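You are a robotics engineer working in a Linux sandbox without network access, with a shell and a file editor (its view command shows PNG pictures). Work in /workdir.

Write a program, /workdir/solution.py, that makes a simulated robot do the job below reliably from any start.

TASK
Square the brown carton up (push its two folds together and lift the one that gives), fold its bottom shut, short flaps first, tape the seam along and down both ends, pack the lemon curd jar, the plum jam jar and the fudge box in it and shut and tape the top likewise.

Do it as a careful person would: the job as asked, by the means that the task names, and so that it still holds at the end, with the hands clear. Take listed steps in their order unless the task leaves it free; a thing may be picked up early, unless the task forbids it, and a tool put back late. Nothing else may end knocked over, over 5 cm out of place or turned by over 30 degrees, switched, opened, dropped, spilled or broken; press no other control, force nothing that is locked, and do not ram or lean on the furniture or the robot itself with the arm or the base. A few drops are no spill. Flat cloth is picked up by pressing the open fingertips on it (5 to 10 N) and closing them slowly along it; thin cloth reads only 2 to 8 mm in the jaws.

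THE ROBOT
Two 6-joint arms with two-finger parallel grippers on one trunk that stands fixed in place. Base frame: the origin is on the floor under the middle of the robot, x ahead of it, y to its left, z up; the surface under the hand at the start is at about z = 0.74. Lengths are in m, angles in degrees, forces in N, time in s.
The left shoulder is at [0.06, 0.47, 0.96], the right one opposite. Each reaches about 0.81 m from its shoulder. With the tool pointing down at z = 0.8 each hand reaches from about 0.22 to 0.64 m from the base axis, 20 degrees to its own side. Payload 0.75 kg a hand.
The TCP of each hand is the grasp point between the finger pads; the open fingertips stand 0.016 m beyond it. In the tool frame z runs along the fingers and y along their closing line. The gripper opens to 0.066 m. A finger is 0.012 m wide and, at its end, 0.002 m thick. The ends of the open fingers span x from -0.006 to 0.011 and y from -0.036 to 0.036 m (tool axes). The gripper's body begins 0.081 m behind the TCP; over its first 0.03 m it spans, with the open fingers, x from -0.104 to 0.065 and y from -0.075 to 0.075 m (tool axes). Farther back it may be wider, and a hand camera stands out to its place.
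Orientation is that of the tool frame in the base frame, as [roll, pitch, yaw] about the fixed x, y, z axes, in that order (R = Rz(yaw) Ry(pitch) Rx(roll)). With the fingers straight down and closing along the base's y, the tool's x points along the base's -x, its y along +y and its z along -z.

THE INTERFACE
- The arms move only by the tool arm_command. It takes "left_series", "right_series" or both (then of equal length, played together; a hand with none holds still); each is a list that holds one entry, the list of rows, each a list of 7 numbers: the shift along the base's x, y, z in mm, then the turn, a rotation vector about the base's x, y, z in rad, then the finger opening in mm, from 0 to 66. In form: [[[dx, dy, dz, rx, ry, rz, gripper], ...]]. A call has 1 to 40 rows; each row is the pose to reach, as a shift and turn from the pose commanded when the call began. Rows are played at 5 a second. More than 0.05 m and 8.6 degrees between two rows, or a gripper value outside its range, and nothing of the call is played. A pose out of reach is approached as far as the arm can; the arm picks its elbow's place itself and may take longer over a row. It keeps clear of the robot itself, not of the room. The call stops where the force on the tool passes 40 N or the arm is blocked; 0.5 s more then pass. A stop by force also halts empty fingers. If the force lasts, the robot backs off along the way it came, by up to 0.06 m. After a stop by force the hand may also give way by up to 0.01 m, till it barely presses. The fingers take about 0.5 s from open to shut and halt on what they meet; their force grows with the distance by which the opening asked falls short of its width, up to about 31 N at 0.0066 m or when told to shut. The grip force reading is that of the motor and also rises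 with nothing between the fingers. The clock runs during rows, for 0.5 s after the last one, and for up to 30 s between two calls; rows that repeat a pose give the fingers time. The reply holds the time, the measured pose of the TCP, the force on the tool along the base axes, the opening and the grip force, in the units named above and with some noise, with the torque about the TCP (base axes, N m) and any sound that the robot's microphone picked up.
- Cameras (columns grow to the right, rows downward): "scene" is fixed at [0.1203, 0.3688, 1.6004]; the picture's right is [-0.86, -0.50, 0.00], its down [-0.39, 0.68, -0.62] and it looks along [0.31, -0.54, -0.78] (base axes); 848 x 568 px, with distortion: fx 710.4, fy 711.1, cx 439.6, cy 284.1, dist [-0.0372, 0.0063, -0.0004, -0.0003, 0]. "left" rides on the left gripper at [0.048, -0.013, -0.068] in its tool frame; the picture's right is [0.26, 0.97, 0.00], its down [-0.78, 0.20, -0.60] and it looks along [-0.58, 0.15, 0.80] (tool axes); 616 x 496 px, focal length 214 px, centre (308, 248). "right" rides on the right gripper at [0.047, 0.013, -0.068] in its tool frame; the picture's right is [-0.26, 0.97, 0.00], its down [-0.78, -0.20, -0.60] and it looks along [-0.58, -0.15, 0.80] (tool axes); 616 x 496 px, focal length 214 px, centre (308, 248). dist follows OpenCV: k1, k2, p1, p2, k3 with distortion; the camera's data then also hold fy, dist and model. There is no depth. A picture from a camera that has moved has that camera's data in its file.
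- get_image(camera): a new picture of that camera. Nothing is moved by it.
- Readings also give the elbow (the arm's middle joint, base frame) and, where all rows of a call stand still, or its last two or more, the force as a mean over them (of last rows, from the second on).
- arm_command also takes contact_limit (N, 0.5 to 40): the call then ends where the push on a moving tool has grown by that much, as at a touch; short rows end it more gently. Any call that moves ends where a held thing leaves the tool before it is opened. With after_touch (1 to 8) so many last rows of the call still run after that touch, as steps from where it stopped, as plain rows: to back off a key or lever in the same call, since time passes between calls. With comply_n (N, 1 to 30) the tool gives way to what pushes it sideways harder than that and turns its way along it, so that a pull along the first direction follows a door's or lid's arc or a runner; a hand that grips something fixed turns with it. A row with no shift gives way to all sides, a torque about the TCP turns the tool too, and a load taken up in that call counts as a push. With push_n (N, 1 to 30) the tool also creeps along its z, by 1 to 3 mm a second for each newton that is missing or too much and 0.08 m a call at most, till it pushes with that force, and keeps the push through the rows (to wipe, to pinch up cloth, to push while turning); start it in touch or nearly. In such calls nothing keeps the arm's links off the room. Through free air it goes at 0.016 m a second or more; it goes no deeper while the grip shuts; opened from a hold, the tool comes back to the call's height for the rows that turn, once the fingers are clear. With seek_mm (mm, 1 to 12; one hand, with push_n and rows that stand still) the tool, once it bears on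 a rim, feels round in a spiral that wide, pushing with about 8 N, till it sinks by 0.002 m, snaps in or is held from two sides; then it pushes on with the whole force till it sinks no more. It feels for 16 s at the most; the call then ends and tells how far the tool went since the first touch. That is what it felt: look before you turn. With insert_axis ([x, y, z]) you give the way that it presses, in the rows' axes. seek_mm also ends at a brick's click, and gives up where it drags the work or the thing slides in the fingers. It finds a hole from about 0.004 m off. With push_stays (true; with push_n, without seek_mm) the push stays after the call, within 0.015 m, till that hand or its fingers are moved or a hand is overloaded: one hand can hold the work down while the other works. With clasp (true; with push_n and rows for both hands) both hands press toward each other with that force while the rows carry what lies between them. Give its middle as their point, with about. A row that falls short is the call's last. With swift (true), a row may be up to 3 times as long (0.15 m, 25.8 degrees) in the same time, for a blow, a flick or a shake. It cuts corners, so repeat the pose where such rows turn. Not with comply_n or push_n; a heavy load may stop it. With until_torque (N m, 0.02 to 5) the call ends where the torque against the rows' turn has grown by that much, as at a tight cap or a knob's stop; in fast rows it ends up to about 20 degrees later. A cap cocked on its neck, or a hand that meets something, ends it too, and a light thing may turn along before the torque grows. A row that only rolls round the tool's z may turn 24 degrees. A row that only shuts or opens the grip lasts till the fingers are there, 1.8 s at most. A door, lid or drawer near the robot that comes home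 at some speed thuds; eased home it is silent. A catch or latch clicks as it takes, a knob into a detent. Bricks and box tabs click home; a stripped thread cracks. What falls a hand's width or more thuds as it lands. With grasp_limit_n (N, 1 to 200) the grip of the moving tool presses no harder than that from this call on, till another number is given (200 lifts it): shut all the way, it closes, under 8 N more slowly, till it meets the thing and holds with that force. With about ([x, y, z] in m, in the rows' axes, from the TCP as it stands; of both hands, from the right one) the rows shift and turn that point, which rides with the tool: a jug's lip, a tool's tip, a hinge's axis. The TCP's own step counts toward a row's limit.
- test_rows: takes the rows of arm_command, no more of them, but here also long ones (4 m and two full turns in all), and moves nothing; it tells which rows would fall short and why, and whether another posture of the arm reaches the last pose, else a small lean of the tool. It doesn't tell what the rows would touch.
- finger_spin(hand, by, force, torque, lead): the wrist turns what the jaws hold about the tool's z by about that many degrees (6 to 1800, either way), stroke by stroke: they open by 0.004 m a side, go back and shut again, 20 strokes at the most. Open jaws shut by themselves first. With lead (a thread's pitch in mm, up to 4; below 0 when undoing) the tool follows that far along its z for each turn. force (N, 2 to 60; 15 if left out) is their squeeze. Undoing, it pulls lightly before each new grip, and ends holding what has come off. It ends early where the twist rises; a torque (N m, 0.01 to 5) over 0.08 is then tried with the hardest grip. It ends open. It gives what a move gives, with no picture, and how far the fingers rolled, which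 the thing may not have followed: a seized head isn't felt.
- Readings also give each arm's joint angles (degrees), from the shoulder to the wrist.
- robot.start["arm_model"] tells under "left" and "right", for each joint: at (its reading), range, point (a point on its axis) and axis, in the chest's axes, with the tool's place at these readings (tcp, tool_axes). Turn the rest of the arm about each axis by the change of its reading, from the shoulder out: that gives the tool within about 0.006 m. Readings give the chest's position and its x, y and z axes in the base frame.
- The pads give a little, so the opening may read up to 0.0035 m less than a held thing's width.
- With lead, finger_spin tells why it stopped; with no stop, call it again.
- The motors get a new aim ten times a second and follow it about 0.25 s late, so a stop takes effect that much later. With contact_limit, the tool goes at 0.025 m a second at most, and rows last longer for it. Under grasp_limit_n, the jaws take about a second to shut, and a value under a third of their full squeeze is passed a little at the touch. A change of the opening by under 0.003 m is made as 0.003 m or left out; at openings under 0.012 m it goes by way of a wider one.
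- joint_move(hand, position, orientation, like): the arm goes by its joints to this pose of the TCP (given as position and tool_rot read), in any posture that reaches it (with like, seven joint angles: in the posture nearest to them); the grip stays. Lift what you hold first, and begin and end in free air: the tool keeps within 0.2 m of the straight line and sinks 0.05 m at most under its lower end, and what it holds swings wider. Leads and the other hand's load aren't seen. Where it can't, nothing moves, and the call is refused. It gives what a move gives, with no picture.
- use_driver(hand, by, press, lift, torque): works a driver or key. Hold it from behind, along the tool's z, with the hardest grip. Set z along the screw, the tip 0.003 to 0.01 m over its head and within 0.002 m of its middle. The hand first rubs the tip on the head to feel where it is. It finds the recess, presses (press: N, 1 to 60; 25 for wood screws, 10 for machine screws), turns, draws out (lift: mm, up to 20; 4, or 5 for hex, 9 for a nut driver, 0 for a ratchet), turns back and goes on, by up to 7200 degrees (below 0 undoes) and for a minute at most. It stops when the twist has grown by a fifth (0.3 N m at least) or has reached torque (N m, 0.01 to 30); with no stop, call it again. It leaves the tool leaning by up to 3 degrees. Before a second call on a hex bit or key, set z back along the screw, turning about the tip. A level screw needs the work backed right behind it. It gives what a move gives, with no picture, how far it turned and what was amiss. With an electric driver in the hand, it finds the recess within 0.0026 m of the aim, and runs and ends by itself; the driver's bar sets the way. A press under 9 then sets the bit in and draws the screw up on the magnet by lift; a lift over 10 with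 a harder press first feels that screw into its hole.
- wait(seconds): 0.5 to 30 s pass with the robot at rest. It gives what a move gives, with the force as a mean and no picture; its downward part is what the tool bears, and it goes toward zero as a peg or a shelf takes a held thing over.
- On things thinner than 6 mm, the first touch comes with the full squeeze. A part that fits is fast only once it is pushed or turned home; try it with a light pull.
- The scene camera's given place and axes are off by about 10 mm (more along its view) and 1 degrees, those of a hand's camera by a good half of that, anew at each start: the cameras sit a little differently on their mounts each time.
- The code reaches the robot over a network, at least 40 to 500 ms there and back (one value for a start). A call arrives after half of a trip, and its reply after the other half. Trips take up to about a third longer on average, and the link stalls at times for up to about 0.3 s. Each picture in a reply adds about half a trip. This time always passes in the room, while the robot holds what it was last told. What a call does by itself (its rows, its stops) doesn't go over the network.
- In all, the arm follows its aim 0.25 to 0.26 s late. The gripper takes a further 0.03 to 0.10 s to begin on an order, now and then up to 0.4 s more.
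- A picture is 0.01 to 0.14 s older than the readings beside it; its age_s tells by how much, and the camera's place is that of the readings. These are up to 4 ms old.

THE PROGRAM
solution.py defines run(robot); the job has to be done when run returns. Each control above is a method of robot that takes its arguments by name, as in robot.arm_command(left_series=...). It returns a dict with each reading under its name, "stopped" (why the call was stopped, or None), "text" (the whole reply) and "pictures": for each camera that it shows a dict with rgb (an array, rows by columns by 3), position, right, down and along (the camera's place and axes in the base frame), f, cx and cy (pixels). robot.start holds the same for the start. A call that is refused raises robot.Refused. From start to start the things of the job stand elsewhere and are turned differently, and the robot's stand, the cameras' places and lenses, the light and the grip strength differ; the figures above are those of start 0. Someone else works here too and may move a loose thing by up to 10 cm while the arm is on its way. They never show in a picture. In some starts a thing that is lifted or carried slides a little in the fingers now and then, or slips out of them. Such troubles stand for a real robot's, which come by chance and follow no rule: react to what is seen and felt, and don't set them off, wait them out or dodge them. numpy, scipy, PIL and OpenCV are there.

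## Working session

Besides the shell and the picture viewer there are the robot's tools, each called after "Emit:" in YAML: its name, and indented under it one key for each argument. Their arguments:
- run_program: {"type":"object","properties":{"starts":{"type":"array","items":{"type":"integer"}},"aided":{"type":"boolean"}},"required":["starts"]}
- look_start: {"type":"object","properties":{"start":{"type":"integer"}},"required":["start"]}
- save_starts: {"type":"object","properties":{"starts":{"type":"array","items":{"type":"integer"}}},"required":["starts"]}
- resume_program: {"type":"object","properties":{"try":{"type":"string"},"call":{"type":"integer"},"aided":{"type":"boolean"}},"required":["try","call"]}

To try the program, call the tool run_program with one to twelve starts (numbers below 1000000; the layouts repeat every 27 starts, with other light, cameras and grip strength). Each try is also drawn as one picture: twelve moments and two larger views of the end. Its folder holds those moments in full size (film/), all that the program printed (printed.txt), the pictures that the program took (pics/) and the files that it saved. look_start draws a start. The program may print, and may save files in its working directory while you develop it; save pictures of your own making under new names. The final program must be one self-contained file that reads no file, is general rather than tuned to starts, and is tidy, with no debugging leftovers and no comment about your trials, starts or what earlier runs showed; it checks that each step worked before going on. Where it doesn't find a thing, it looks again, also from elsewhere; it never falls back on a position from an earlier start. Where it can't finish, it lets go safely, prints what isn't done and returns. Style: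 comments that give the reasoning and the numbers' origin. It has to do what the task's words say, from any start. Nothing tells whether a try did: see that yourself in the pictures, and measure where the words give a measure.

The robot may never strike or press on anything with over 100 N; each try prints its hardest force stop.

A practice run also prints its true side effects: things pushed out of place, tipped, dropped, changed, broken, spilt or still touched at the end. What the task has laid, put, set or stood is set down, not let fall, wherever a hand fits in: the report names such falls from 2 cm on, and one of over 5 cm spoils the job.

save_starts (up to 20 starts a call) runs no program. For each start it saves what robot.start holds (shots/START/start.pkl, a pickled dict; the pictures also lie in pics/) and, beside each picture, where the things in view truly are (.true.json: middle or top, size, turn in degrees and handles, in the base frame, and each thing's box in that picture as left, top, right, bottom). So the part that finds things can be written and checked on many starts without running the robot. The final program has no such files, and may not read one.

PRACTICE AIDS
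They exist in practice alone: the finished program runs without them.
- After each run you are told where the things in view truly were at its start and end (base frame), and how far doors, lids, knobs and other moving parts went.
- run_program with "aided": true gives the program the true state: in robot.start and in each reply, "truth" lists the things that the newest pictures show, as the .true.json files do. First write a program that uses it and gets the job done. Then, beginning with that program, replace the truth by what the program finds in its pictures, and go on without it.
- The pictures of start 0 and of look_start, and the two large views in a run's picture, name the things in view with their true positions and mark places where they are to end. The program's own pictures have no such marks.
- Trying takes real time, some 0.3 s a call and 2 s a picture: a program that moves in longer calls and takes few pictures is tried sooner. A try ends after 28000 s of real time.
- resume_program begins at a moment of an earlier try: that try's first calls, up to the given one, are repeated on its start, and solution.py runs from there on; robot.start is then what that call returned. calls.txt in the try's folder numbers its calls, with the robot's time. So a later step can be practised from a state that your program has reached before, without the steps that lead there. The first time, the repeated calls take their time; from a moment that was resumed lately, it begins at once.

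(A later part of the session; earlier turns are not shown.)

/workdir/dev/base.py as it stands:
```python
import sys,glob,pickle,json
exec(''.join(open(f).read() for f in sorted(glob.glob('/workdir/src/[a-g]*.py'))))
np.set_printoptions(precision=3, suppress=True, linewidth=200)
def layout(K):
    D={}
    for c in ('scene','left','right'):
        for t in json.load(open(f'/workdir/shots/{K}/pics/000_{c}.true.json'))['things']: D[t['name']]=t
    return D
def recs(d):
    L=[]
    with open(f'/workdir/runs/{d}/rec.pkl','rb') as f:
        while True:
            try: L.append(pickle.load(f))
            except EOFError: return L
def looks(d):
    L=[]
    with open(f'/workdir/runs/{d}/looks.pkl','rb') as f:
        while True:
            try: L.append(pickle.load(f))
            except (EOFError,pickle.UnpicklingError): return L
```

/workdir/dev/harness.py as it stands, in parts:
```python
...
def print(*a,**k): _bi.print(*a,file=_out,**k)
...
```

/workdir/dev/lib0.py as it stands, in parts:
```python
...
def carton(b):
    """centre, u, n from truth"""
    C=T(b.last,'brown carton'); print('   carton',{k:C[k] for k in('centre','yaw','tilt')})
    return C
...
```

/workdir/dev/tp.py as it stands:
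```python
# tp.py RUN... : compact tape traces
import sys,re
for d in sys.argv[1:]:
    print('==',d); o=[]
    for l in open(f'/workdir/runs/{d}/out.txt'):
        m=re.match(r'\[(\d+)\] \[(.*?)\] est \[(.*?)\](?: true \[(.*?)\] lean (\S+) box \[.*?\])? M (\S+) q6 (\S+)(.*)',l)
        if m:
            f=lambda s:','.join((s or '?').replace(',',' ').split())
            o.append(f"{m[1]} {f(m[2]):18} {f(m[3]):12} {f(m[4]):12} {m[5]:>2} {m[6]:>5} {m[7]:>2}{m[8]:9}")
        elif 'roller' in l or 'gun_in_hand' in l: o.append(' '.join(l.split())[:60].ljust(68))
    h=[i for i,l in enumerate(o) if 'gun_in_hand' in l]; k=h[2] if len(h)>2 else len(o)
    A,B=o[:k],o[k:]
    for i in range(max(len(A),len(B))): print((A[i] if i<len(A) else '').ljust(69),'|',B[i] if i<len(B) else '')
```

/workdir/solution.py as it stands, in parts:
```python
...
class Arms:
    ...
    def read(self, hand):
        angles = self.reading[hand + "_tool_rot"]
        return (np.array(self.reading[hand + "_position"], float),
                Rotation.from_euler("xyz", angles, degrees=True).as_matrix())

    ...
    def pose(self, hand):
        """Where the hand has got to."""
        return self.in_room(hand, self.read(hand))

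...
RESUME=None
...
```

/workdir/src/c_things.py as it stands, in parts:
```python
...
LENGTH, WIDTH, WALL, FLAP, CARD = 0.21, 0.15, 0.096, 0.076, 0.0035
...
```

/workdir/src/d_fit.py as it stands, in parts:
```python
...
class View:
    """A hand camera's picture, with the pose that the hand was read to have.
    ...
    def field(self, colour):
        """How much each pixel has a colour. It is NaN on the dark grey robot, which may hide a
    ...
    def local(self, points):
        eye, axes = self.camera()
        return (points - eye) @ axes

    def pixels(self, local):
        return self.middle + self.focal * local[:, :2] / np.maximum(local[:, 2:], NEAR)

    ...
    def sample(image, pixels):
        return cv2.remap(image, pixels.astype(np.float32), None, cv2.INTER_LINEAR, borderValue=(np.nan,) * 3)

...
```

```bash
cd /workdir && cat dev/harness.py dev/spy.py; cat dev/extra.py 2>/dev/null; ls runs | tail -20; python3 dev/tp.py 074_start4
```

```text
# ---------------- practice harness (not part of the final program) ----------------
import pickle as _pk, builtins as _bi, traceback as _tb, os as _os
_out=open('out.txt','w',buffering=1)
def print(*a,**k): _bi.print(*a,file=_out,**k)
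def _pack(r):
    r=dict(r)
    if 'pictures' in r: r['pictures']={c:dict(p,rgb=cv2.imencode('.png',p['rgb'],[cv2.IMWRITE_PNG_COMPRESSION,1])[1]) for c,p in r['pictures'].items()}
    return r
def _unpack(r):
    r=dict(r)
    if 'pictures' in r: r['pictures']={c:dict(p,rgb=cv2.imdecode(p['rgb'],1)) for c,p in r['pictures'].items()}
    return r
def _load(d):
    L=[]
    with open(d+'/rec.pkl','rb') as f:
        while True:
            try: L.append(_pk.load(f))
            except EOFError: return L
def _same(a,b):
    if isinstance(a,dict): return a.keys()==b.keys() and all(_same(a[k],b[k]) for k in a)
    if isinstance(a,(str,bool)) or a is None: return a==b
    return np.shape(a)==np.shape(b) and np.allclose(a,b,atol=0.05)
class _Rec:
    def __init__(s,robot,resume):
        s.r=robot; s.Refused=robot.Refused; s.f=open('rec.pkl','wb'); s.n=0; s.old=[]; s.truths=[]
        s.start=robot.start
        if resume:
            s.old=_load('/workdir/runs/'+resume[0])[:resume[1]+1]; s.start=_unpack(s.old[0][2])
        _pk.dump(('start',{},_pack(s.start)),s.f)
    def __getattr__(s,name):
        def call(**kw):
            r=call0(**kw)
            if name!='get_image': s.truths=[]
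            s.truths.append(r.get('truth',[])); return r
        def call0(**kw):
            s.n+=1
            if s.n<len(s.old):
                nm,k,r=s.old[s.n]
                if nm!=name: raise RuntimeError(f'replay differs at call {s.n}: {nm} / {name}')
                if not _same(k,kw): print(f'!! replay args differ at call {s.n}')
                _pk.dump((nm,k,r),s.f); s.f.flush()
                if s.n==len(s.old)-1: print('======== live from here')
                return _unpack(r)
            try: r=getattr(s.r,name)(**kw)
            except s.Refused as e:
                s.n-=1; print('REFUSED',name,e); raise
            _pk.dump((name,kw,_pack(r)),s.f); s.f.flush()
            return r
        return call
_run=run
def run(robot):
    global REC
    REC=_Rec(robot,RESUME)
    try: _run(REC)
    except SystemExit: pass
    except Exception: print(_tb.format_exc()); _bi.print(_tb.format_exc().splitlines()[-1])
    print('END',JOB.done,JOB.arms.reading['time'],JOB.arms.offsets)
# ---- practice stand-in: seeing by truth, while collecting pictures
from scipy.optimize import least_squares
import pickle
np.set_printoptions(precision=3, suppress=True, linewidth=200)
def _T(L,name):
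    for t in L:
        if t['name']==name: return t
def true_box(L):
    t=_T(L,'brown carton inside'); W={n:_T(L,'brown carton'+n) for n in ('',' back wall',' left wall',' right wall')}
    P={k:np.array(w['centre']) for k,w in W.items() if w}
    if ' left wall' in P and ' right wall' in P: d=P[' right wall']-P[' left wall']; c=(P[' right wall']+P[' left wall'])/2; yaw=yaw_of(d)
    elif '' in P and ' back wall' in P: c=(P['']+P[' back wall'])/2; yaw=W['']['yaw']
    elif t: c=np.array(t['top']); yaw=t['yaw']
    else: return None
    return c,yaw
def true_flat(L):
    t=_T(L,'brown carton')
    if t: return np.array(t['centre']),t['yaw']
    t=_T(L,'brown carton inside'); return level(np.array(t['top'])+0.042*heading(t['yaw']+90),0.742),t['yaw']
def true_gun(L,guess):
    t=_T(L,'red tape gun')
    if t is None: return None
    c=np.array(t['centre']); hd=np.array(t['handles'][0])
    def res(v):
        G=from_vector(v)@guess
        return np.r_[(c+G@[-0.093,-0.0174,0]-hd)*2000,np.degrees(np.arccos(G[2,2]))-t['tilt'],np.hypot(G[0,0],G[1,0])*wrap(yaw_of(G[:,0])-t['yaw']),v*0.5]
    return c,from_vector(least_squares(res,np.zeros(3)).x)@guess
def true_state(L):
    o=''
    for t in L:
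        n=t['name']
        if n=='brown carton': o+=f"C{t['centre']} y{t['yaw']:.0f} t{t['tilt']} "
        elif 'now' in t and abs(t['now'])>1 and ('flap' in n or 'left wall' in n): o+=''.join(w[0] for w in n.split()[2:])+f"={t['now']:.0f} "
    return o

# ---- practice tracing
import inspect,os
TRACE=set()
_init=Job.__init__
def _ini(s,robot):
    global JOB; JOB=s; _init(s,robot)
Job.__init__=_ini
def _stack(): return [f for f in inspect.stack(0) if isinstance(f.frame.f_locals.get('self'),(Worker,Job))]
def _truth():
    L=[]
    for T in REC.truths[::-1]: L+=[t for t in T if not _T(L,t['name'])]
    return L
def _draw(view,layers):
    im=np.clip(view.rgb[:,:,::-1]*1.2,0,255).astype(np.uint8).copy()
    for colour,parts,hid in layers:
      mixes,normals=view.outline(parts+hid,len(parts))
      if len(mixes):
        px=view.pixels(view.local(mixes@np.vstack(parts+hid))); miss,plain=view.edges(colour,px,normals,3)
        for p,m,pl in zip(px,miss,plain):
            cv2.circle(im,tuple(np.round(p*16).astype(int)),18,(0,255,0) if abs(m)<2.5 else (0,0,255) if pl else (255,128,0),-1,cv2.LINE_AA,4)
    return im
_match=Eyes.match
def _spy(shape,guess,spread,views,*a):
    f=_match(shape,guess,spread,views,*a); st=inspect.stack(0); fn=[x.function for x in st[1:5]]; lc={}
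    for x in st[1:5][::-1]: lc.update(x.frame.f_locals)
    tag='carton' if 'match_carton' in fn else 'good' if 'find_good' in fn else 'gun' if 'find_gun' in fn else fn[0]
    sub=lc['state'] if tag=='carton' else lc['name'] if tag=='good' else ''; L=_truth(); o=''
    g=f or max((Fit(shape,guess,spread,views,r) for r in (14,30,60)),key=lambda f:f.score); v=g.values
    try:
        if tag=='carton':
            W={n:_T(L,'brown carton'+n) for n in ('',' back wall',' left wall',' right wall')}; P={k:np.array(w['centre']) for k,w in W.items() if w}
            c=(P['']+P[' back wall'])/2 if '' in P and ' back wall' in P else (P[' right wall']+P[' left wall'])/2
            yaw=yaw_of(P['']-P[' back wall'])+90 if sub=='on end' else yaw_of(P[' right wall']-P[' left wall']) if ' left wall' in P and ' right wall' in P else W['']['yaw']
            o=f"d{np.round(1000*(v[:2]-c[:2])).astype(int)} {wrap(v[2]-yaw,180):.1f} ang {np.round(v[3:]).astype(int)} | "+true_state(L)
        elif tag in('good','gun'):
            t=min((t for t in L if (sub[-3:] or 'gun') in t['name']),key=lambda t:np.linalg.norm(t['centre'][:2]-v[:2]))
            o=f"d{np.round(1000*(v[:2]-t['centre'][:2])).astype(int)} {0 if 'jar' in sub else wrap(v[2]-t['yaw'],180):.0f} tilt {t['tilt']} z {t['centre'][2]}"
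    except Exception: pass
    print(f"[{REC.n}] {'look' if f else 'NO'} {tag} {sub} {''.join(x.hand[0] for x in views)} s{g.score:.2f} u{g.surprise:.0f}",np.round(v[:3],3) if tag in('carton','good','gun') else np.round(v*1000).astype(int),o)
    if 'pics' in TRACE or not f or f.score<0.75:
        os.makedirs('fit',exist_ok=True)
        cv2.imwrite(f"fit/{REC.n:03d}_{tag}_{sub.replace(' ','')}.jpg",np.hstack([_draw(x,shape(v)) for x in g.views[-6:]]))
    return f
Eyes.match=staticmethod(_spy)
_play=Arms.play
def _traced(s,rows,**kw):
    st=_stack(); names=[f.function for f in st]; k=len(s.sounds)
    try: _play(s,rows,**kw)
    except Trouble as e:
        print(f'[{REC.n}] TROUBLE in',names[:3],st[0].lineno if st else '',e); raise
    finally:
        r=s.reading; L=r.get('truth',[]); T=JOB.taper
        if 'roll' in names[:1] and 'tape' in TRACE:
            p,R=s.pose('right'); g=true_gun(L,R@JOB.eyes.gun_grip[1]); b=true_box(L); lc=st[0].frame.f_locals
            o=f"[{REC.n}] {[round(float(lc[k])*m) for k,m in (('along',1e3),('height',1e3),('lean',1),('push',1),('press',1))]} est {np.round(T.roller()*1000).astype(int)}"
            if g and b:
                A=about(Z,JOB.eyes.carton.yaw+wrap(b[1]-JOB.eyes.carton.yaw,180))
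                o+=f" true {np.round(A.T@(g[0]+g[1]@ROLLER-level(b[0],T.top))*1000).astype(int)} lean {np.degrees(np.arctan2(g[1][:,0]@A[:,0],-g[1][2,0])):.0f} box {np.round(A.T@(b[0]-JOB.eyes.carton.centre)*1000)[:2].astype(int)}"
            print(o,f"M {JOB.eyes.carton.n@r['right_moment']:.2f} q6 {r['right_joint angles'][5]:.0f}",*s.sounds[k:])
        elif TRACE&set(names):
            o=f"[{REC.n}] {names[0]}:{st[0].lineno} "
            for h in rows: o+=f"{h[0]} {np.round(s.pose(h)[0]*1000).astype(int)} e{np.round((s.read(h)[0]-s.command[h][0])*1000).astype(int)} F{np.round(r[h+'_wrist_force']).astype(int)} w{s.width(h):.0f} "
            print(o,true_state(L),*s.sounds[k:])
        elif s.sounds[k:]: print(f'[{REC.n}] heard',names[:2],*s.sounds[k:])
Arms.play=_traced
069_start11
069_start3
069_start4
070_start0
070_start11
070_start4
070_start7
071_start4
072_start0
072_start11
072_start4
072_start8
073_start0
073_start11
073_start4
073_start8
074_start0
074_start11
074_start25
074_start4
== 074_start4
[153] look gun_in_hand r s0.83 u1 [ -6 0 -2 -6 -96 -2]                | [328] look gun_in_hand r s0.84 u0 [ -5 0 -2 -6 -86 -2]              
[158] look gun_in_hand r s0.78 u0 [ 0 0 0 -2 3 2]                     | [333] look gun_in_hand r s0.73 u0 [ 0 0 0 0 -2 1]                   
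160 40,42,10,0,0       43,7,51      48,2,58      11  0.25 69          | 335 40,42,10,0,0       50,9,57      52,9,64      12  0.22 50         
[161] NO roller l s0.16 u0 [ 1 2 -1 0 0 0]                            | [336] NO roller l s0.00 u0 [0 0 0 0 0 0]                            
162 25,30,10,0,0       29,3,26      33,0,33      10  0.25 65          | 337 25,30,10,0,0       35,3,31      36,5,37      11  0.28 47         
[163] look roller l s0.74 u0 [ 1 -1 9 0 0 0]                          | [338] look roller l s0.78 u0 [0 2 8 0 0 0]                          
164 139,30,10,0,0      142,2,38     142,-5,35    10 -0.02 72          | 339 139,30,10,0,0      147,0,39     151,-2,38    12 -0.01 51         
165 135,-52,10,0,0     139,0,-59    140,-5,-61    9  0.20 56          | 340 135,-52,10,0,0     147,4,-36    150,0,-38    12  0.22 37         
166 119,-52,10,-4,0    110,1,-58    121,-4,-61    8 -0.87 56          | 341 119,-52,10,-4,0    113,2,-47    120,1,-50     8 -0.83 38 rip     
167 119,-42,10,-4,0    105,-2,-55   120,-6,-59    9 -0.78 58          | 342 119,-42,10,-4,0    109,-5,-49   121,-8,-51   10 -0.80 40         
168 119,-20,10,-2,0    107,0,-32    122,-4,-36   10 -0.22 61          | 343 119,-20,10,-2,0    108,-1,-28   122,-5,-31   10  0.12 43         
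169 119,-5,10,-2,0     107,1,-14    119,-5,-17   10 -0.25 64          | 344 119,-5,10,-2,0     109,0,-14    121,-2,-17    9 -0.12 45         
170 119,3,10,-2,0      107,1,-3     121,-5,-6    10 -0.25 66          | 345 119,3,10,-2,0      109,0,-7     120,-1,-9     9 -0.14 46         
171 119,8,10,-2,0      105,2,4      119,-1,0     10  0.00 66          | 346 119,8,10,-2,0      109,1,-1     123,0,-4     10 -0.11 47         
172 119,13,10,-2,0     105,3,9      116,-1,5     10 -0.11 67          | 347 119,13,10,-2,0     107,1,5      120,0,2       9 -0.04 48         
173 119,18,10,-2,0     99,6,16      101,2,12      7  0.02 68          | 348 119,18,10,-2,0     105,2,9      116,1,7       8 -0.05 49         
174 107,18,11,-2,0     87,6,15      89,3,11       7  0.29 66 rip      | 349 119,23,10,-2,0     103,4,14     111,2,12      7  0.06 50         
175 95,12,14,-2,3      82,2,14      84,-2,11     12  0.12 61          | 350 107,23,11,-2,0     91,6,20      100,3,17      9  0.27 49         
176 70,12,20,0,4       76,-4,13     77,-4,11     20 -0.02 53 rip      | 351 95,12,14,-2,3      90,3,15      96,-1,13     13  0.14 43 snap rip
177 40,12,25,0,4       47,-4,12     49,-4,12     26 -0.17 50 rip      | 352 70,12,20,0,4       80,-3,15     84,-4,12     21 -0.03 37 rip     
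179 10,12,32,0,4       12,-1,12     14,1,11      32 -0.17 49 rip      | 353 40,12,25,0,4       48,-3,12     52,-5,12     26 -0.01 36 rip     
180 -20,12,38,0,4      -25,-1,12    -24,2,11     37  0.19 52 rip      | 355 10,12,32,0,4       10,-1,14     12,-3,12     31  0.38 40 rip     
181 -50,12,43,0,4      -55,-1,12    -55,4,12     41  0.07 57          | 356 -20,12,38,0,4      -22,-3,13    -22,-3,13    36  0.39 47         
182 -75,12,48,0,4      -75,-5,12    -77,0,11     47 -0.21 63 rip rip  | 357 -50,12,43,0,4      -48,-6,13    -48,-8,12    42  0.16 54         
183 -90,12,50,0,4      -89,-3,12    -91,2,10     49 -0.28 66          | 358 -75,12,48,0,4      -72,-2,13    -71,-4,13    47  0.04 61 snap    
184 -106,12,50,0,6     -107,-1,8    -103,2,11    50 -0.73 67 rip      | 359 -90,12,50,0,4      -86,-2,13    -85,-4,14    49  0.07 64         
185 -113,12,50,0,6     -131,-3,-8   -134,2,-12   43  0.24 68          | 360 -106,12,50,0,6     -104,0,11    -103,-2,13   48 -0.50 65 rip     
186 -119,-8,50,1,0     -106,0,7     -123,5,3     52  0.52 70          | 361 -113,12,50,0,6     -119,-1,5    -119,-3,5    46  0.14 66         
187 -119,-25,50,2,0    -102,-1,-2   -122,5,-9    53  0.52 70          | 362 -119,-8,50,1,0     -111,1,9     -117,0,5     51  0.83 68         
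188 -119,-40,50,2,0    -102,0,-17   -121,4,-23   53  0.55 69          | 363 -119,-25,50,2,0    -110,9,11    -117,5,4     53  0.63 68         
189 -119,-55,50,2,0    -102,-1,-32  -123,4,-40   53  0.49 68          | 364 -119,-40,50,2,0    -113,10,7    -117,3,5     57 -0.06 68         
190 -119,-55,42,1,0    -103,0,-48   -123,5,-54   45  0.11 62          | 365 -119,-55,50,2,0    -117,9,-8    -122,0,-9    57 -0.13 67 rip     
191 -119,-55,36,1,0    -104,0,-50   -124,6,-56   38  0.05 58          | 366 -119,-55,42,1,0    -124,13,-14  -122,1,-7    52 -0.65 60         
192 -119,-55,30,1,0    -107,0,-52   -126,4,-57   32  0.18 53          | 367 -119,-55,36,1,0    -126,15,-13  -120,2,-4    46 -0.53 54         
193 -119,-55,24,1,0    -113,3,-50   -132,8,-55   25  0.22 49          | 368 -119,-55,30,1,0    -125,20,-11  -121,1,-4    38 -0.47 47         
                                                                      | 369 -119,-55,24,1,0    -123,22,-8   -121,0,-2    31 -0.38 42         
```

```bash
cd /workdir && ls runs/074_start4 runs/074_start4/film | head -60; cat dev/lk.py; grep -n "look carton" runs/074_start4/out.txt | tail -12; cat runs/074_start4/printed.txt | tail -30
```

```text
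runs/074_start4:
calls.txt
film
film.png
fit
out.txt
pics
printed.txt
rec.pkl
solution.py

runs/074_start4/film:
00_0s.png
01_30s.png
02_57s.png
03_94s.png
04_121s.png
05_151s.png
06_194s.png
07_246s.png
08_304s.png
09_420s.png
10_519s.png
11_639s.png
# lk.py RUN out cols scale n1[:cam] ... : montage of looks by call number
exec(open('/workdir/dev/base.py').read())
sys.path.insert(0,'/workdir/dev'); from mont import mont
L=recs(sys.argv[1]); ims=[];lab=[]
for a in sys.argv[5:]:
    for i in (range(int(a.split('-')[0]),int(a.split('-')[1])+1) if '-' in a else [int(a)]):
        n,k,r=L[i]
        for c,p in r.get('pictures',{}).items():
            ims.append(cv2.imdecode(p['rgb'],1)[:,:,::-1].copy()); lab.append(f'{i} {c}')
mont(ims,sys.argv[2],int(sys.argv[3]),float(sys.argv[4]),labels=lab)
112:[211] look carton taped lr s0.90 u2 [  0.395  -0.078 -20.87 ] d[2 2] -0.3 ang [89 90 94 90 94] | C[0.363, -0.151, 0.864] y-20 t90 fbf=90 bbf=90 lbf=95 lw=88 rbf=94 
113:[220] look carton on end lr s0.89 u3 [  0.364  -0.068 -22.107] d[2 1] 0.1 ang [88 90 94 90 94] | C[0.333, -0.14, 0.849] y68 t93 bbf=90 fbf=90 lbf=94 lw=88 
115:[230] look carton upright lr s0.92 u2 [  0.393  -0.079 -21.948] d[2 2] 0.5 ang [92  1  0  1  0] | C[0.364, -0.153, 0.79] y157 t90 bbf=90 lw=87 rbf=91 fbf=90 lbf=92 
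117:[233] look carton spread lr s0.89 u5 [  0.389  -0.079 -21.257] d[2 2] 0.7 ang [ 93 -50   0 -50   0] | C[0.361, -0.153, 0.79] y158 t90 btf=-51 ftf=-49 bbf=90 lw=87 fbf=90 rbf=90 lbf=92 
129:[245] look carton spread r s0.92 u2 [  0.387  -0.077 -21.173] d[0 3] 0.8 ang [ 92 -51  -1 -56   0] | C[0.361, -0.153, 0.79] y158 t90 btf=-51 ftf=-49 lw=87 bbf=90 fbf=90 lbf=92 rbf=90 
149:[265] look carton spread r s0.92 u3 [  0.39   -0.079 -20.865] d[2 1] 0.9 ang [ 92 -51  -1 -53  -1] | C[0.362, -0.153, 0.79] y158 t90 btf=-50 ftf=-49 lw=87 bbf=90 fbf=90 rbf=90 lbf=92 
168:[284] look carton spread r s0.90 u4 [  0.389  -0.078 -21.205] d[1 2] 0.7 ang [ 92 -50  -1 -55   0] | C[0.362, -0.153, 0.79] y158 t90 btf=-50 ftf=-49 lw=87 bbf=90 fbf=90 lbf=92 rbf=90 
178:[295] look carton spread lr s0.91 u5 [  0.389  -0.081 -21.225] d[1 0] 0.5 ang [ 93 -49  -1 -50  -1] | C[0.362, -0.153, 0.79] y158 t90 ftf=-49 btf=-50 fbf=90 lw=87 bbf=90 rbf=90 lbf=92 
190:[307] look carton half shut r s0.94 u4 [  0.381  -0.084 -23.907] d[-2  1] 1.2 ang [ 93 -49  93 -52  85] | C[0.353, -0.156, 0.79] y155 t90 rtf=90 btf=-50 bbf=90 ftf=-49 ltf=94 fbf=90 lbf=92 lw=87 rbf=90 
197:[315] look carton shut lr s0.97 u3 [  0.385  -0.085 -24.483] d[ 2 -1] -0.2 ang [92 91 94 90 94] | C[0.354, -0.155, 0.79] y155 t90 rtf=90 btf=90 ftf=90 ltf=94 bbf=90 fbf=90 lbf=92 lw=87 
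212:[330] look carton shut l s0.93 u2 [  0.386  -0.085 -24.815] d[ 3 -1] -0.5 ang [92 90 94 90 94] | C[0.354, -0.155, 0.79] y155 t90 rtf=90 btf=90 ftf=90 ltf=94 bbf=90 fbf=90 lbf=92 lw=87 
264:[383] look carton shut lr s0.98 u2 [  0.386  -0.085 -24.376] d[ 1 -1] 0.2 ang [92 90 94 90 94] | C[0.356, -0.156, 0.79] y156 t90 rtf=90 ltf=94 lw=87 btf=90 ftf=90 lbf=91 bbf=90 fbf=90 
```

```bash
cd /workdir && python3 dev/lk.py 074_start4 /tmp/a.png 2 1.25 207 208 382 383; grep -n "look carton" runs/074_start4/out.txt | sed -n 9,14p | cut -c1-60; cat runs/074_start4/calls.txt | sed -n '200,212p;378,386p'
```

```text
43:[126] look carton creased r s0.90 u2 [  0.399  -0.074 -89
44:[134] look carton creased lr s0.89 u3 [  0.396  -0.079 -2
45:[140] look carton taped lr s0.88 u3 [  0.397  -0.08  -20.
60:[155] look carton taped l s0.84 u1 [  0.397  -0.08  -21.4
111:[207] look carton taped lr s0.95 u3 [  0.398  -0.078 -20
112:[211] look carton taped lr s0.90 u2 [  0.395  -0.078 -20
200 325.8 s arm_command
201 328.0 s arm_command
202 329.2 s arm_command
203 330.9 s arm_command
204 331.0 s get_image
205 338.7 s arm_command
206 338.8 s get_image
207 338.9 s get_image
208 343.4 s arm_command
209 344.7 s arm_command
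210 344.8 s get_image
211 344.9 s get_image
212 347.1 s arm_command
378 623.8 s arm_command
379 625.5 s arm_command
380 625.6 s get_image
381 633.5 s arm_command
382 633.6 s get_image
383 633.8 s get_image
384 639.1 s arm_command
```

```bash
cd /workdir && python3 dev/lk.py 074_start4 /tmp/a.png 2 1.25 206 207 382 383
```

```text
(no output)
```

View /tmp/a.png

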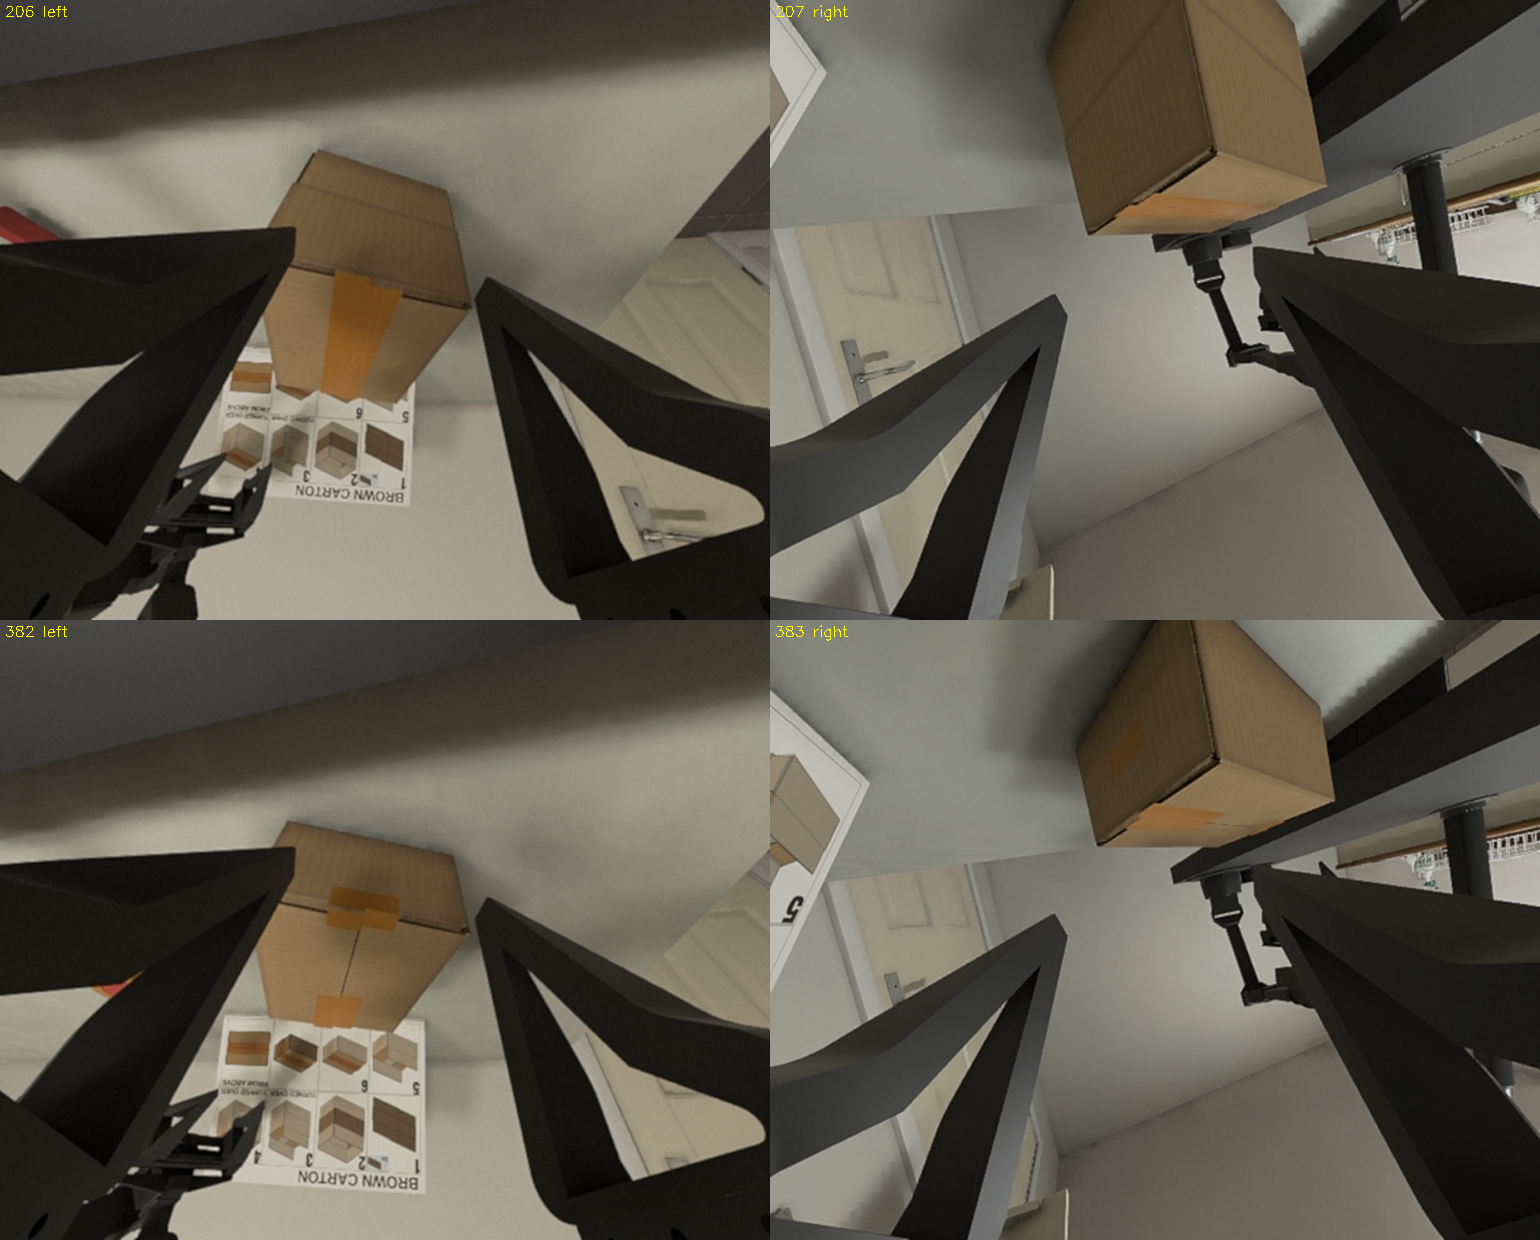

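```bash
cd /workdir && ls runs | tr '\n' ' '; echo; grep -l "rip" runs/*/out.txt runs/*/printed.txt 2>/dev/null | tr '\n' ' '; cat NOTES* notes* 2>/dev/null | head -50
```

```text
003_start1 004_start1 005_start1 006_start1 007_start1 008_start1 009_start1 010_start11 011_start24 012_start24 013_start24 014_start24 015_start24 016_start24 017_start11 018_start11 019_start11 020_start11 021_start11 022_start11 023_start11 024_start11 025_start11 026_start11 027_start11 028_start11 029_start11 030_start11 031_start11 032_start11 033_start11 034_start11 035_start11 036_start11 037_start11 038_start11 039_start11 040_start11 041_start11 042_start11 043_start11 044_start11 045_start11 046_start11 047_start11 048_start11 049_start11 050_start11 051_start11 052_start11 053_start11 054_start0 054_start1 054_start10 054_start11 054_start2 054_start3 054_start4 054_start5 054_start6 054_start7 054_start8 054_start9 055_start11 055_start3 055_start4 055_start8 056_start11 057_start11 058_start11 059_start11 060_start11 061_start11 062_start11 063_start11 064_start11 065_start11 066_start11 067_start11 068_start11 069_start0 069_start11 069_start3 069_start4 070_start0 070_start11 070_start4 070_start7 071_start4 072_start0 072_start11 072_start4 072_start8 073_start0 073_start11 073_start4 073_start8 074_start0 074_start11 074_start25 074_start4 
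runs/039_start11/out.txt runs/040_start11/out.txt runs/041_start11/out.txt runs/042_start11/out.txt runs/043_start11/out.txt runs/044_start11/out.txt runs/045_start11/out.txt runs/046_start11/out.txt runs/047_start11/out.txt runs/048_start11/out.txt runs/049_start11/out.txt runs/050_start11/out.txt runs/051_start11/out.txt runs/052_start11/out.txt runs/053_start11/out.txt runs/054_start10/out.txt runs/054_start2/out.txt runs/054_start3/out.txt runs/054_start4/out.txt runs/056_start11/out.txt runs/068_start11/out.txt runs/070_start11/out.txt runs/070_start4/out.txt runs/071_start4/out.txt runs/073_start11/out.txt runs/073_start8/out.txt runs/074_start0/out.txt runs/074_start11/out.txt runs/074_start4/out.txt runs/003_start1/printed.txt runs/054_start10/printed.txt runs/054_start2/printed.txt runs/054_start3/printed.txt runs/054_start4/printed.txt 
```

```bash
cd /workdir && sed -n '/live from here/,$p' runs/053_start11/out.txt | cut -c1-210 | head -70; echo ....; grep -n "rip\|snap" runs/003_start1/printed.txt | head
```

```text
======== live from here
{'centre': [0.548, -0.471, 0.769], 'yaw': -12.0, 'tilt': 0, 'size': [0.307, 0.125, 0.058], 'handles': [[0.453, -0.468, 0.769]]} (array([ 0.549, -0.487,  0.765]), array([ 0.9744, -0.225 ,  0.    ]))
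{'left': array([25.3665, 45.1079,  0.    , 70.9377, 91.9203, 86.0776, 63.8886]), 'right': array([ 17.7387,   4.5205,   0.    , 144.3638, 124.4826,  71.1327,  25.2121])}
[141] over t=250.0 l: p=[ 464   58 1000] e=[ 1 -1  2] F=[-10   4   1] w=66 r: p=[ 363 -210 1003] e=[4 1 5] F=[3 0 2] w=66  C[0.382, -0.147, 0.864] yaw-21.0 tilt90 fbf=91 bbf=91 lbf=96 rbf=95 lw=89 rw=89 btf=2 
[142] beside t=252.0 l: p=[453  36 881] e=[0 1 3] F=[-8  5  4] w=66 r: p=[ 368 -188  880] e=[ 0 -1  3] F=[-3 -2  4] w=66  C[0.382, -0.147, 0.864] yaw-21.0 tilt90 fbf=91 bbf=91 btf=2 lbf=96 rbf=95 lw=89 rw=89 
[143] touch t=253.2 l: p=[447  16 880] e=[3 3 3] F=[-8  6  3] w=66 r: p=[ 379 -168  881] e=[ 2 -3  4] F=[-4 -4  4] w=66  C[0.385, -0.144, 0.864] yaw-21.0 tilt90 bbf=91 fbf=91 btf=2 lbf=96 rbf=95 lw=89 rw=89 
[144] squeeze t=254.4 l: p=[448  15 880] e=[25 20  2] F=[3 8 3] w=66 r: p=[ 381 -168  881] e=[  8 -10   2] F=[-4 -9  3] w=66  C[0.388, -0.145, 0.864] yaw-20.0 tilt90 bbf=91 fbf=91 btf=2 lbf=96 rbf=95 lw=89 rw=8
[148] lift t=257.3 l: p=[450  16 905] e=[ 27  21 -13] F=[11  2 -6] w=66 r: p=[ 384 -167  914] e=[12 -9 -5] F=[ 1 -5 -8] w=66  C[0.391, -0.146, 0.896] yaw-20.0 tilt92 bbf=90 fbf=91 lbf=96 rbf=94 lw=89 rw=89 
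[149] level t=258.6 l: p=[430  32 948] e=[ 27  18 -10] F=[11  3 -5] w=66 r: p=[ 367 -152  955] e=[13 -8 -4] F=[ 2 -6 -6] w=66  C[0.373, -0.13, 0.936] yaw-19.0 tilt92 bbf=90 fbf=91 lbf=96 rbf=94 lw=89 rw=89 
[array([33., 45.,  0., 80., 96., 81., 48.]), array([ 31.,  16.,   0., 139., 138.,  72.,  10.]), array([ 33.,  45.,   0.,  79.,  96.,  81., -35.]), array([ 31.,  16.,   0., 139., 137.,  71., -73.]), array([  33.
[151] turned t=265.4 l: p=[426  32 963] e=[23 18  0] F=[-7 15  1] w=66 r: p=[ 370 -159  959] e=[ 16 -15  -4] F=[ -2 -10  -4] w=66  C[0.368, -0.129, 0.985] yaw156.0 tilt94 fbf=91 bbf=90 lbf=95 rbf=93 lw=89 rw=89
[153] low t=268.8 l: p=[425  32 800] e=[21 20  4] F=[-5 10  4] w=66 r: p=[ 359 -151  800] e=[ 3 -9  0] F=[-6 -8  4] w=66  C[0.38, -0.134, 0.79] yaw159.0 tilt90 bbf=90 fbf=91 rw=89 lbf=95 lw=89 
[155] down t=270.1 l: p=[423  32 776] e=[19 20  3] F=[-4 10  4] w=66 r: p=[ 358 -151  776] e=[  1 -10  -1] F=[-6 -7  4] w=66  C[0.38, -0.135, 0.79] yaw159.0 tilt90 bbf=90 fbf=90 rw=89 lbf=95 lw=89 
[156] release t=271.7 l: p=[429  55 770] e=[-2  2 -8] F=[ 5 -3 -5] w=66 r: p=[ 349 -173  774] e=[ 0  0 -3] F=[ 4  2 -7] w=66  C[0.378, -0.137, 0.79] yaw159.0 tilt90 fbf=90 bbf=90 rw=89 lbf=95 lw=89 
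[159] up t=275.3 l: p=[446  95 937] e=[ -1  -1 -11] F=[ 2 -1 -4] w=66 r: p=[ 332 -216  945] e=[-1 -1 -3] F=[ 0  1 -4] w=66  C[0.378, -0.137, 0.79] yaw159.0 tilt90 bbf=90 fbf=90 rw=89 lw=89 lbf=95 
{'left': array([40.3736, 42.9494,  0.    , 51.7776, 30.0048, 76.0688, 14.3824]), 'right': array([42.0634, 10.4899,  0.    , 99.1721,  9.0659, 55.7005, 58.9096])}
[160] over t=283.3 l: p=[442  20 946] e=[2 1 3] F=[-8  7 -1] w=66 r: p=[ 376 -154  952] e=[ 2 -3  0] F=[-7 -5 -2] w=66  C[0.378, -0.137, 0.79] yaw159.0 tilt90 lw=89 bbf=90 rw=89 fbf=90 lbf=95 
[161] in t=284.7 l: p=[443  20 894] e=[3 1 7] F=[ 1 -1  2] w=66 r: p=[ 378 -152  902] e=[ 4 -1  6] F=[1 1 2] w=66  C[0.378, -0.137, 0.79] yaw159.0 tilt90 bbf=90 fbf=90 lw=89 rw=89 lbf=95 
[165] half t=288.7 l: p=[450  64 867] e=[-18 -25   8] F=[  1 -10   3] w=66 r: p=[ 353 -204  882] e=[ 3 11 10] F=[4 9 7] w=66  C[0.371, -0.146, 0.79] yaw160.0 tilt90 ftf=-38 btf=-46 bbf=90 fbf=90 lw=89 rw=89 lbf
[168] fold t=291.7 l: p=[456  78 823] e=[ -5 -10  14] F=[ 0 -2  7] w=66 r: p=[ 350 -217  834] e=[ 4  3 10] F=[0 0 9] w=66  C[0.371, -0.145, 0.79] yaw160.0 tilt90 ftf=-111 btf=-103 fbf=90 bbf=90 lbf=94 lw=89 rw=
[171] off t=297.2 l: p=[460  67 940] e=[  2   1 -13] F=[ 2 -2 -4] w=66 r: p=[ 359 -200  955] e=[ 2 -2 -7] F=[ 0  0 -4] w=66  C[0.373, -0.144, 0.79] yaw159.0 tilt90 btf=-55 ftf=-59 bbf=90 fbf=90 lw=89 rw=89 lbf=
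....
25:left_gripper_width: 0.066
33:right_gripper_width: 0.066
40:['stopped', 'text', 'time', 'left_position', 'left_tool_rot', 'left_wrist_force', 'left_moment', 'left_gripper_width', 'left_finger_force', 'left_joint angles', 'left_elbow', 'right_position', 'right_tool_rot', 'right_wrist_force', 'right_moment', 'right_gripper_width', 'right_finger_force', 'right_joint angles', 'right_elbow', "right joints allow a turn about the tool's z of", 'chest position', 'chest axes', 'truth', 'pictures'] []
```

```bash
cd /workdir && for r in 044 045 046 047 048 056 068; do echo "== $r"; sed -n '/live from here/,$p' runs/${r}_start11/out.txt | grep -c .; done; sed -n '/live from here/,$p' runs/047_start11/out.txt | cut -c1-190 | head -60
```

```text
== 044
12
== 045
4
== 046
14
== 047
6
== 048
40
== 056
0
== 068
98
======== live from here
[108] on 0.13 0.045 t=173.6 e=[ 11.   3. -22.] er=[-1.  3.  0.] F=[10.  5. -3.] M=[0.11, 0.15, 0.0] w=21.8 Lz=0.9186 LF=[-1.  3. 19.] roller est [ 522. -107.  936.] true [525. -88. 933.] sli
[110] on 0.075 0.045 t=175.9 e=[  9.   4. -16.] er=[-1.  4.  1.] F=[10.  6. -1.] M=[-0.04, 0.36, 0.11] w=21.8 Lz=0.9186 LF=[-2.  2. 19.] roller est [ 465. -110.  941.] true [467. -91. 939.] 
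[112] on 0.075 0.01 t=177.4 e=[6. 2. 4.] er=[0. 0. 1.] F=[5. 2. 8.] M=[-0.24, -0.07, 0.15] w=21.8 Lz=0.9185 LF=[-1.  3. 18.] roller est [ 473. -106.  928.] true [476. -87. 927.] slip [3. 5. 
[114] on 0.075 -0.005 t=178.5 e=[ 3.  2. 16.] er=[ 1. -1.  2.] F=[ 4.  2. 12.] M=[-0.14, -0.26, 0.1] w=21.8 Lz=0.9185 LF=[-2.  2. 18.] roller est [ 476. -102.  927.] true [477. -87. 926.] sl
[116] on 0.04 -0.005 t=180.1 e=[ 8.  1. 11.] er=[-0. -3.  3.] F=[4. 3. 8.] M=[-0.04, -0.62, 0.18] w=22.0 Lz=0.9184 LF=[-1.  2. 19.] roller est [ 452. -108.  923.] true [459. -98. 925.] slip 
```

```bash
cd /workdir && cat dev/mockr.py dev/base.py; cat dev/see.sh dev/r.sh dev/last.sh; cat dev/dry.py | head -80
```

```text
"""dry-run from the resume point: replays recording, then kinematic mock"""
import sys,os,re,pickle; sys.path.insert(0,'/workdir/dev'); import mock
src=open('/workdir/solution.py').read(); g={}
os.makedirs('/tmp/mock',exist_ok=True); os.chdir('/tmp/mock')
exec(compile(src,'solution.py','exec'),g)
d,n=g['RESUME']; L=g['_load']('/workdir/runs/'+d)[:n+1]
st=dict([r for _,_,r in L if 'left_position' in r][-1]); st['pictures']={}
for _,_,r in L:
    if r.get('pictures'): st['pictures'].update(g['_unpack'](r)['pictures'])
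st.setdefault('truth',[])
m=mock.Mock(st); m.n=n; g['run'](m); print('mock done',m.n,'calls',round(m.t),'s')
import sys,glob,pickle,json
exec(''.join(open(f).read() for f in sorted(glob.glob('/workdir/src/[a-g]*.py'))))
np.set_printoptions(precision=3, suppress=True, linewidth=200)
def layout(K):
    D={}
    for c in ('scene','left','right'):
        for t in json.load(open(f'/workdir/shots/{K}/pics/000_{c}.true.json'))['things']: D[t['name']]=t
    return D
def recs(d):
    L=[]
    with open(f'/workdir/runs/{d}/rec.pkl','rb') as f:
        while True:
            try: L.append(pickle.load(f))
            except EOFError: return L
def looks(d):
    L=[]
    with open(f'/workdir/runs/{d}/looks.pkl','rb') as f:
        while True:
            try: L.append(pickle.load(f))
            except (EOFError,pickle.UnpicklingError): return L
#!/bin/bash
# see.sh cols scale : print out.txt of newest run (live part) and montage of its pictures
cd /workdir; d=$(ls -d runs/* | tail -1); echo $d
if grep -q "live from here" $d/out.txt; then sed -n '/live from here/,$p' $d/out.txt; else cat $d/out.txt; fi
f=$(ls $d/pics/*.png | grep -v /000_); [ -n "$f" ] && python3 dev/mont.py v/a.png ${1:-3} ${2:-1} $f
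#!/bin/bash
bash /workdir/dev/mk.sh "dev/lib0.py dev/e3.py dev/e6.py dev/e7.py dev/e8.py dev/e5.py dev/f1.py dev/g1.py" $1 $2
#!/bin/bash
ls -d /workdir/runs/*/ | sort | tail -${1:-1}
# dry.py layouts... : kinematic dry run with a perfect robot and blind eyes
exec(open('/workdir/dev/base.py').read())
import inspect,collections
class Mock:
    class Refused(Exception): pass
    def __init__(s,K):
        s.start=pickle.load(open(f'/workdir/shots/{K}/start.pkl','rb')); s.r={k:v for k,v in s.start.items() if k!='pictures'}; s.t=0; s.n=0; s.worst={}; s.q={}
    def arm_command(s,**kw):
        st=[f for f in inspect.stack(0) if isinstance(f.frame.f_locals.get('self'),(Worker,Job,Eyes))]; where='<'.join(f'{f.function}:{f.lineno}' for f in st[:2]); s.r=dict(s.r); s.n+=1
        for h in SIDE:
            if h+'_series' not in kw: continue
            p0=np.array(s.r[h+'_position']); R0=Rotation.from_euler('xyz',s.r[h+'_tool_rot'],degrees=True).as_matrix(); rows=np.array(kw[h+'_series'][0]); pp,Rp=p0,R0
            for row in rows:
                p,R=p0+row[:3]/1000,from_vector(row[3:6])@R0
                assert np.linalg.norm(p-pp)<0.0501 and np.linalg.norm(to_vector(R@Rp.T))<0.1501 and 0<=row[6]<=66,where
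                pp,Rp=p,R; m=J.arms.comfort(h,(p,R))
                if m<5:
                    try: q=inverse(h,p,R)[JOINTS]; kind=['stretch','straight','q1','q2','q4','q5','q6','q7'][np.argmin([(0.605-np.linalg.norm(p-HAND*R[:,2]-shoulder(h)))/0.002,q[4]-8,*np.minimum(q-LOW,HIGH-q)])]
                    except Trouble: kind='far'
                    k=h[0]+' '+where+' '+kind; s.worst[k]=round(min(m,s.worst.get(k,99)))
            w=row[6]
            if w==0 and 'grasp_limit_n' in kw: w=next((1000*J.eyes.goods[f.frame.f_locals['name']].width if f.function=='pick' else 21 for f in st if f.function in('pick','fetch_gun')),3); s.q[h]=w
            elif w==0: w=s.q.get(h,0)
            else: s.q[h]=0
            s.r[h+'_position']=p; s.r[h+'_tool_rot']=Rotation.from_matrix(R).as_euler('xyz',degrees=True); s.r[h+'_gripper_width']=w/1000
        s.t+=len(rows)/5+0.7; s.r.update(text='heard: snap, rip',stopped=None,time=s.t); return s.r
    def wait(s,**kw): return s.r
    def get_image(s,camera): return {'pictures':{camera:None}}
class Blind(Eyes):
    def survey(s):
        for l in LOOKOUTS: s.look_from(l)
        D=layout(K)
        for n,t in zip(PACKING,('fudge box','lemon curd jar','plum jam jar')): s.goods[n]=Good(D[t]['centre'],D[t]['yaw'],D[t]['size'])
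        t=D.get('red tape gun',{'centre':[0.5,-0.6,0.769],'yaw':0}); s.gun=Thing(t['centre'],t['yaw'])
        t=D['brown carton inside']; s.carton=Carton(level(np.array(t['top'])+0.042*heading(t['yaw']+90)+0.075*heading(t['yaw'])),t['yaw'])
    def box(s,state,*h,steady=True):
        if not steady and (len(h)==2 or int(K)%2): s.carton.move_to(s.carton.centre,-90)
        s.carton.state=state; s.carton.flaps=STATES[state][2]; s.carton.angle=STATES[state][1]; return s.carton
    def good(s,name,*a): return s.goods[name]
    def gun_on_table(s): return s.gun
    def gun_in_hand(s): pass
    def roller(s): return 0*Z
    def strip(s,*a): return 0
    def tape_on(s,*a): return 1
    def look_over(s,*a): raise SystemExit
Eyes=Blind
_T0=Trouble
exec(open('/workdir/dev/dry_patch.py').read())
ALL=collections.defaultdict(list)
for K in (range(27) if sys.argv[1]=='all' else sys.argv[1:]):
    rob=Mock(K); J=Job(rob)
    try: J.work()
    except BaseException as e:
        import traceback; print(K,'FAILED',traceback.format_exc()[-160:] if not isinstance(e,SystemExit) else '')
    for k,v in rob.worst.items(): ALL[k].append((K,v))
    print(K,round(rob.t),end='; ')
print()
for k,v in ALL.items(): print(k,v if len(v)<6 else (len(v),min(x[1] for x in v)))
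```

```bash
cd /workdir && cat > dev/off.py <<'EOF'
"""replay(run, n): runs that try's own solution.py on its recording up to call n; returns its globals"""
import os,re
def replay(run,n,src=None):
    s=open(src or f'/workdir/runs/{run}/solution.py').read(); s=re.sub(r'^RESUME=.*$',f"RESUME=('{run}',{n})",s,flags=re.M)
    g={}; os.makedirs('/tmp/mock',exist_ok=True); os.chdir('/tmp/mock')
    exec(compile(s,'solution.py','exec'),g)
    class Stub:
        start=None
        class Refused(Exception): pass
        def __getattr__(s,k):
            def f(**kw): raise SystemExit
            return f
    g['run'](Stub()); return g
EOF
cat > /tmp/u.py <<'EOF'
import sys,pickle; sys.path.insert(0,'/workdir/dev'); from off import replay
import numpy as np
run=sys.argv[1]; n=int(sys.argv[2])
g=replay(run,n); J=g['JOB']; e=J.eyes; L=g['_load']('/workdir/runs/'+run)
out=[]
for k,h in ((n-1,'left'),(n,'right')):
    out.append((h,g['_unpack'](L[k][2])['pictures'][h],J.arms.read(h),e.mounts[h],e.whites[h],J.arms.pose(h)))
pickle.dump((out,e.carton.centre,e.carton.axes,J.taper.top),open(f'/tmp/strip_{run}_{n}.pkl','wb'))
EOF
grep -n "look carton \(taped\|shut\) lr" runs/074_start{0,11}/out.txt | cut -c1-70; time (python3 /tmp/u.py 074_start4 207 & python3 /tmp/u.py 074_start4 383; wait)
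```

```text
runs/074_start0/out.txt:64:[181] look carton taped lr s0.93 u2 [  0.39
runs/074_start0/out.txt:129:[247] look carton taped lr s0.92 u2 [  0.3
runs/074_start0/out.txt:130:[251] look carton taped lr s0.91 u2 [  0.3
runs/074_start0/out.txt:220:[360] look carton shut lr s0.97 u2 [  0.39
runs/074_start0/out.txt:289:[430] look carton shut lr s0.98 u2 [  0.38
runs/074_start11/out.txt:48:[158] look carton taped lr s0.92 u4 [  0.3
runs/074_start11/out.txt:112:[223] look carton taped lr s0.94 u2 [  0.
runs/074_start11/out.txt:113:[227] look carton taped lr s0.94 u3 [  0.
runs/074_start11/out.txt:203:[336] look carton shut lr s0.97 u3 [  0.3
runs/074_start11/out.txt:269:[403] look carton shut lr s0.97 u3 [  0.3
real	0m26.786s
user	0m47.644s
sys	0m1.306s
```

```bash
cd /workdir && (python3 /tmp/u.py 074_start0 247 & python3 /tmp/u.py 074_start0 430; wait; python3 /tmp/u.py 074_start11 223 & python3 /tmp/u.py 074_start11 403; wait)
cat > /tmp/v.py <<'EOF'
exec(open('/workdir/dev/base.py').read())
rows=[]
for f in sorted(glob.glob('/tmp/strip_*.pkl')):
    out,c,A,top=pickle.load(open(f,'rb')); H=(LENGTH+CARD)/2+0.002
    s=np.arange(-H-0.09,H+0.09,0.001); a=np.arange(-0.06,0.06,0.001)
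    S,Aa=np.meshgrid(s,a); P=np.stack([np.clip(S,-H,H),Aa,top-np.maximum(np.abs(S)-H,0)],-1).reshape(-1,3); P=c+P@A.T
    ims=[]
    for h,pic,read,mount,white,pose in out:
        v=View(h,pic,read,mount,white); v.pose=pose
        px=v.pixels(v.local(P)).reshape(*S.shape,2)
        ims.append(np.nan_to_num(v.sample(v.rgb,px))); ims.append(np.repeat(255*np.nan_to_num(v.sample(v.field('tape'),px))[...,None],3,2))
    rows.append(np.hstack(ims))
cv2.imwrite('/tmp/a.png',np.clip(np.vstack(rows)[:,:,::-1],0,255).astype(np.uint8))
print(sorted(glob.glob('/tmp/strip_*.pkl')))
EOF
python3 /tmp/v.py
```

```text
['/tmp/strip_074_start0_247.pkl', '/tmp/strip_074_start0_430.pkl', '/tmp/strip_074_start11_223.pkl', '/tmp/strip_074_start11_403.pkl', '/tmp/strip_074_start4_207.pkl', '/tmp/strip_074_start4_383.pkl']
```

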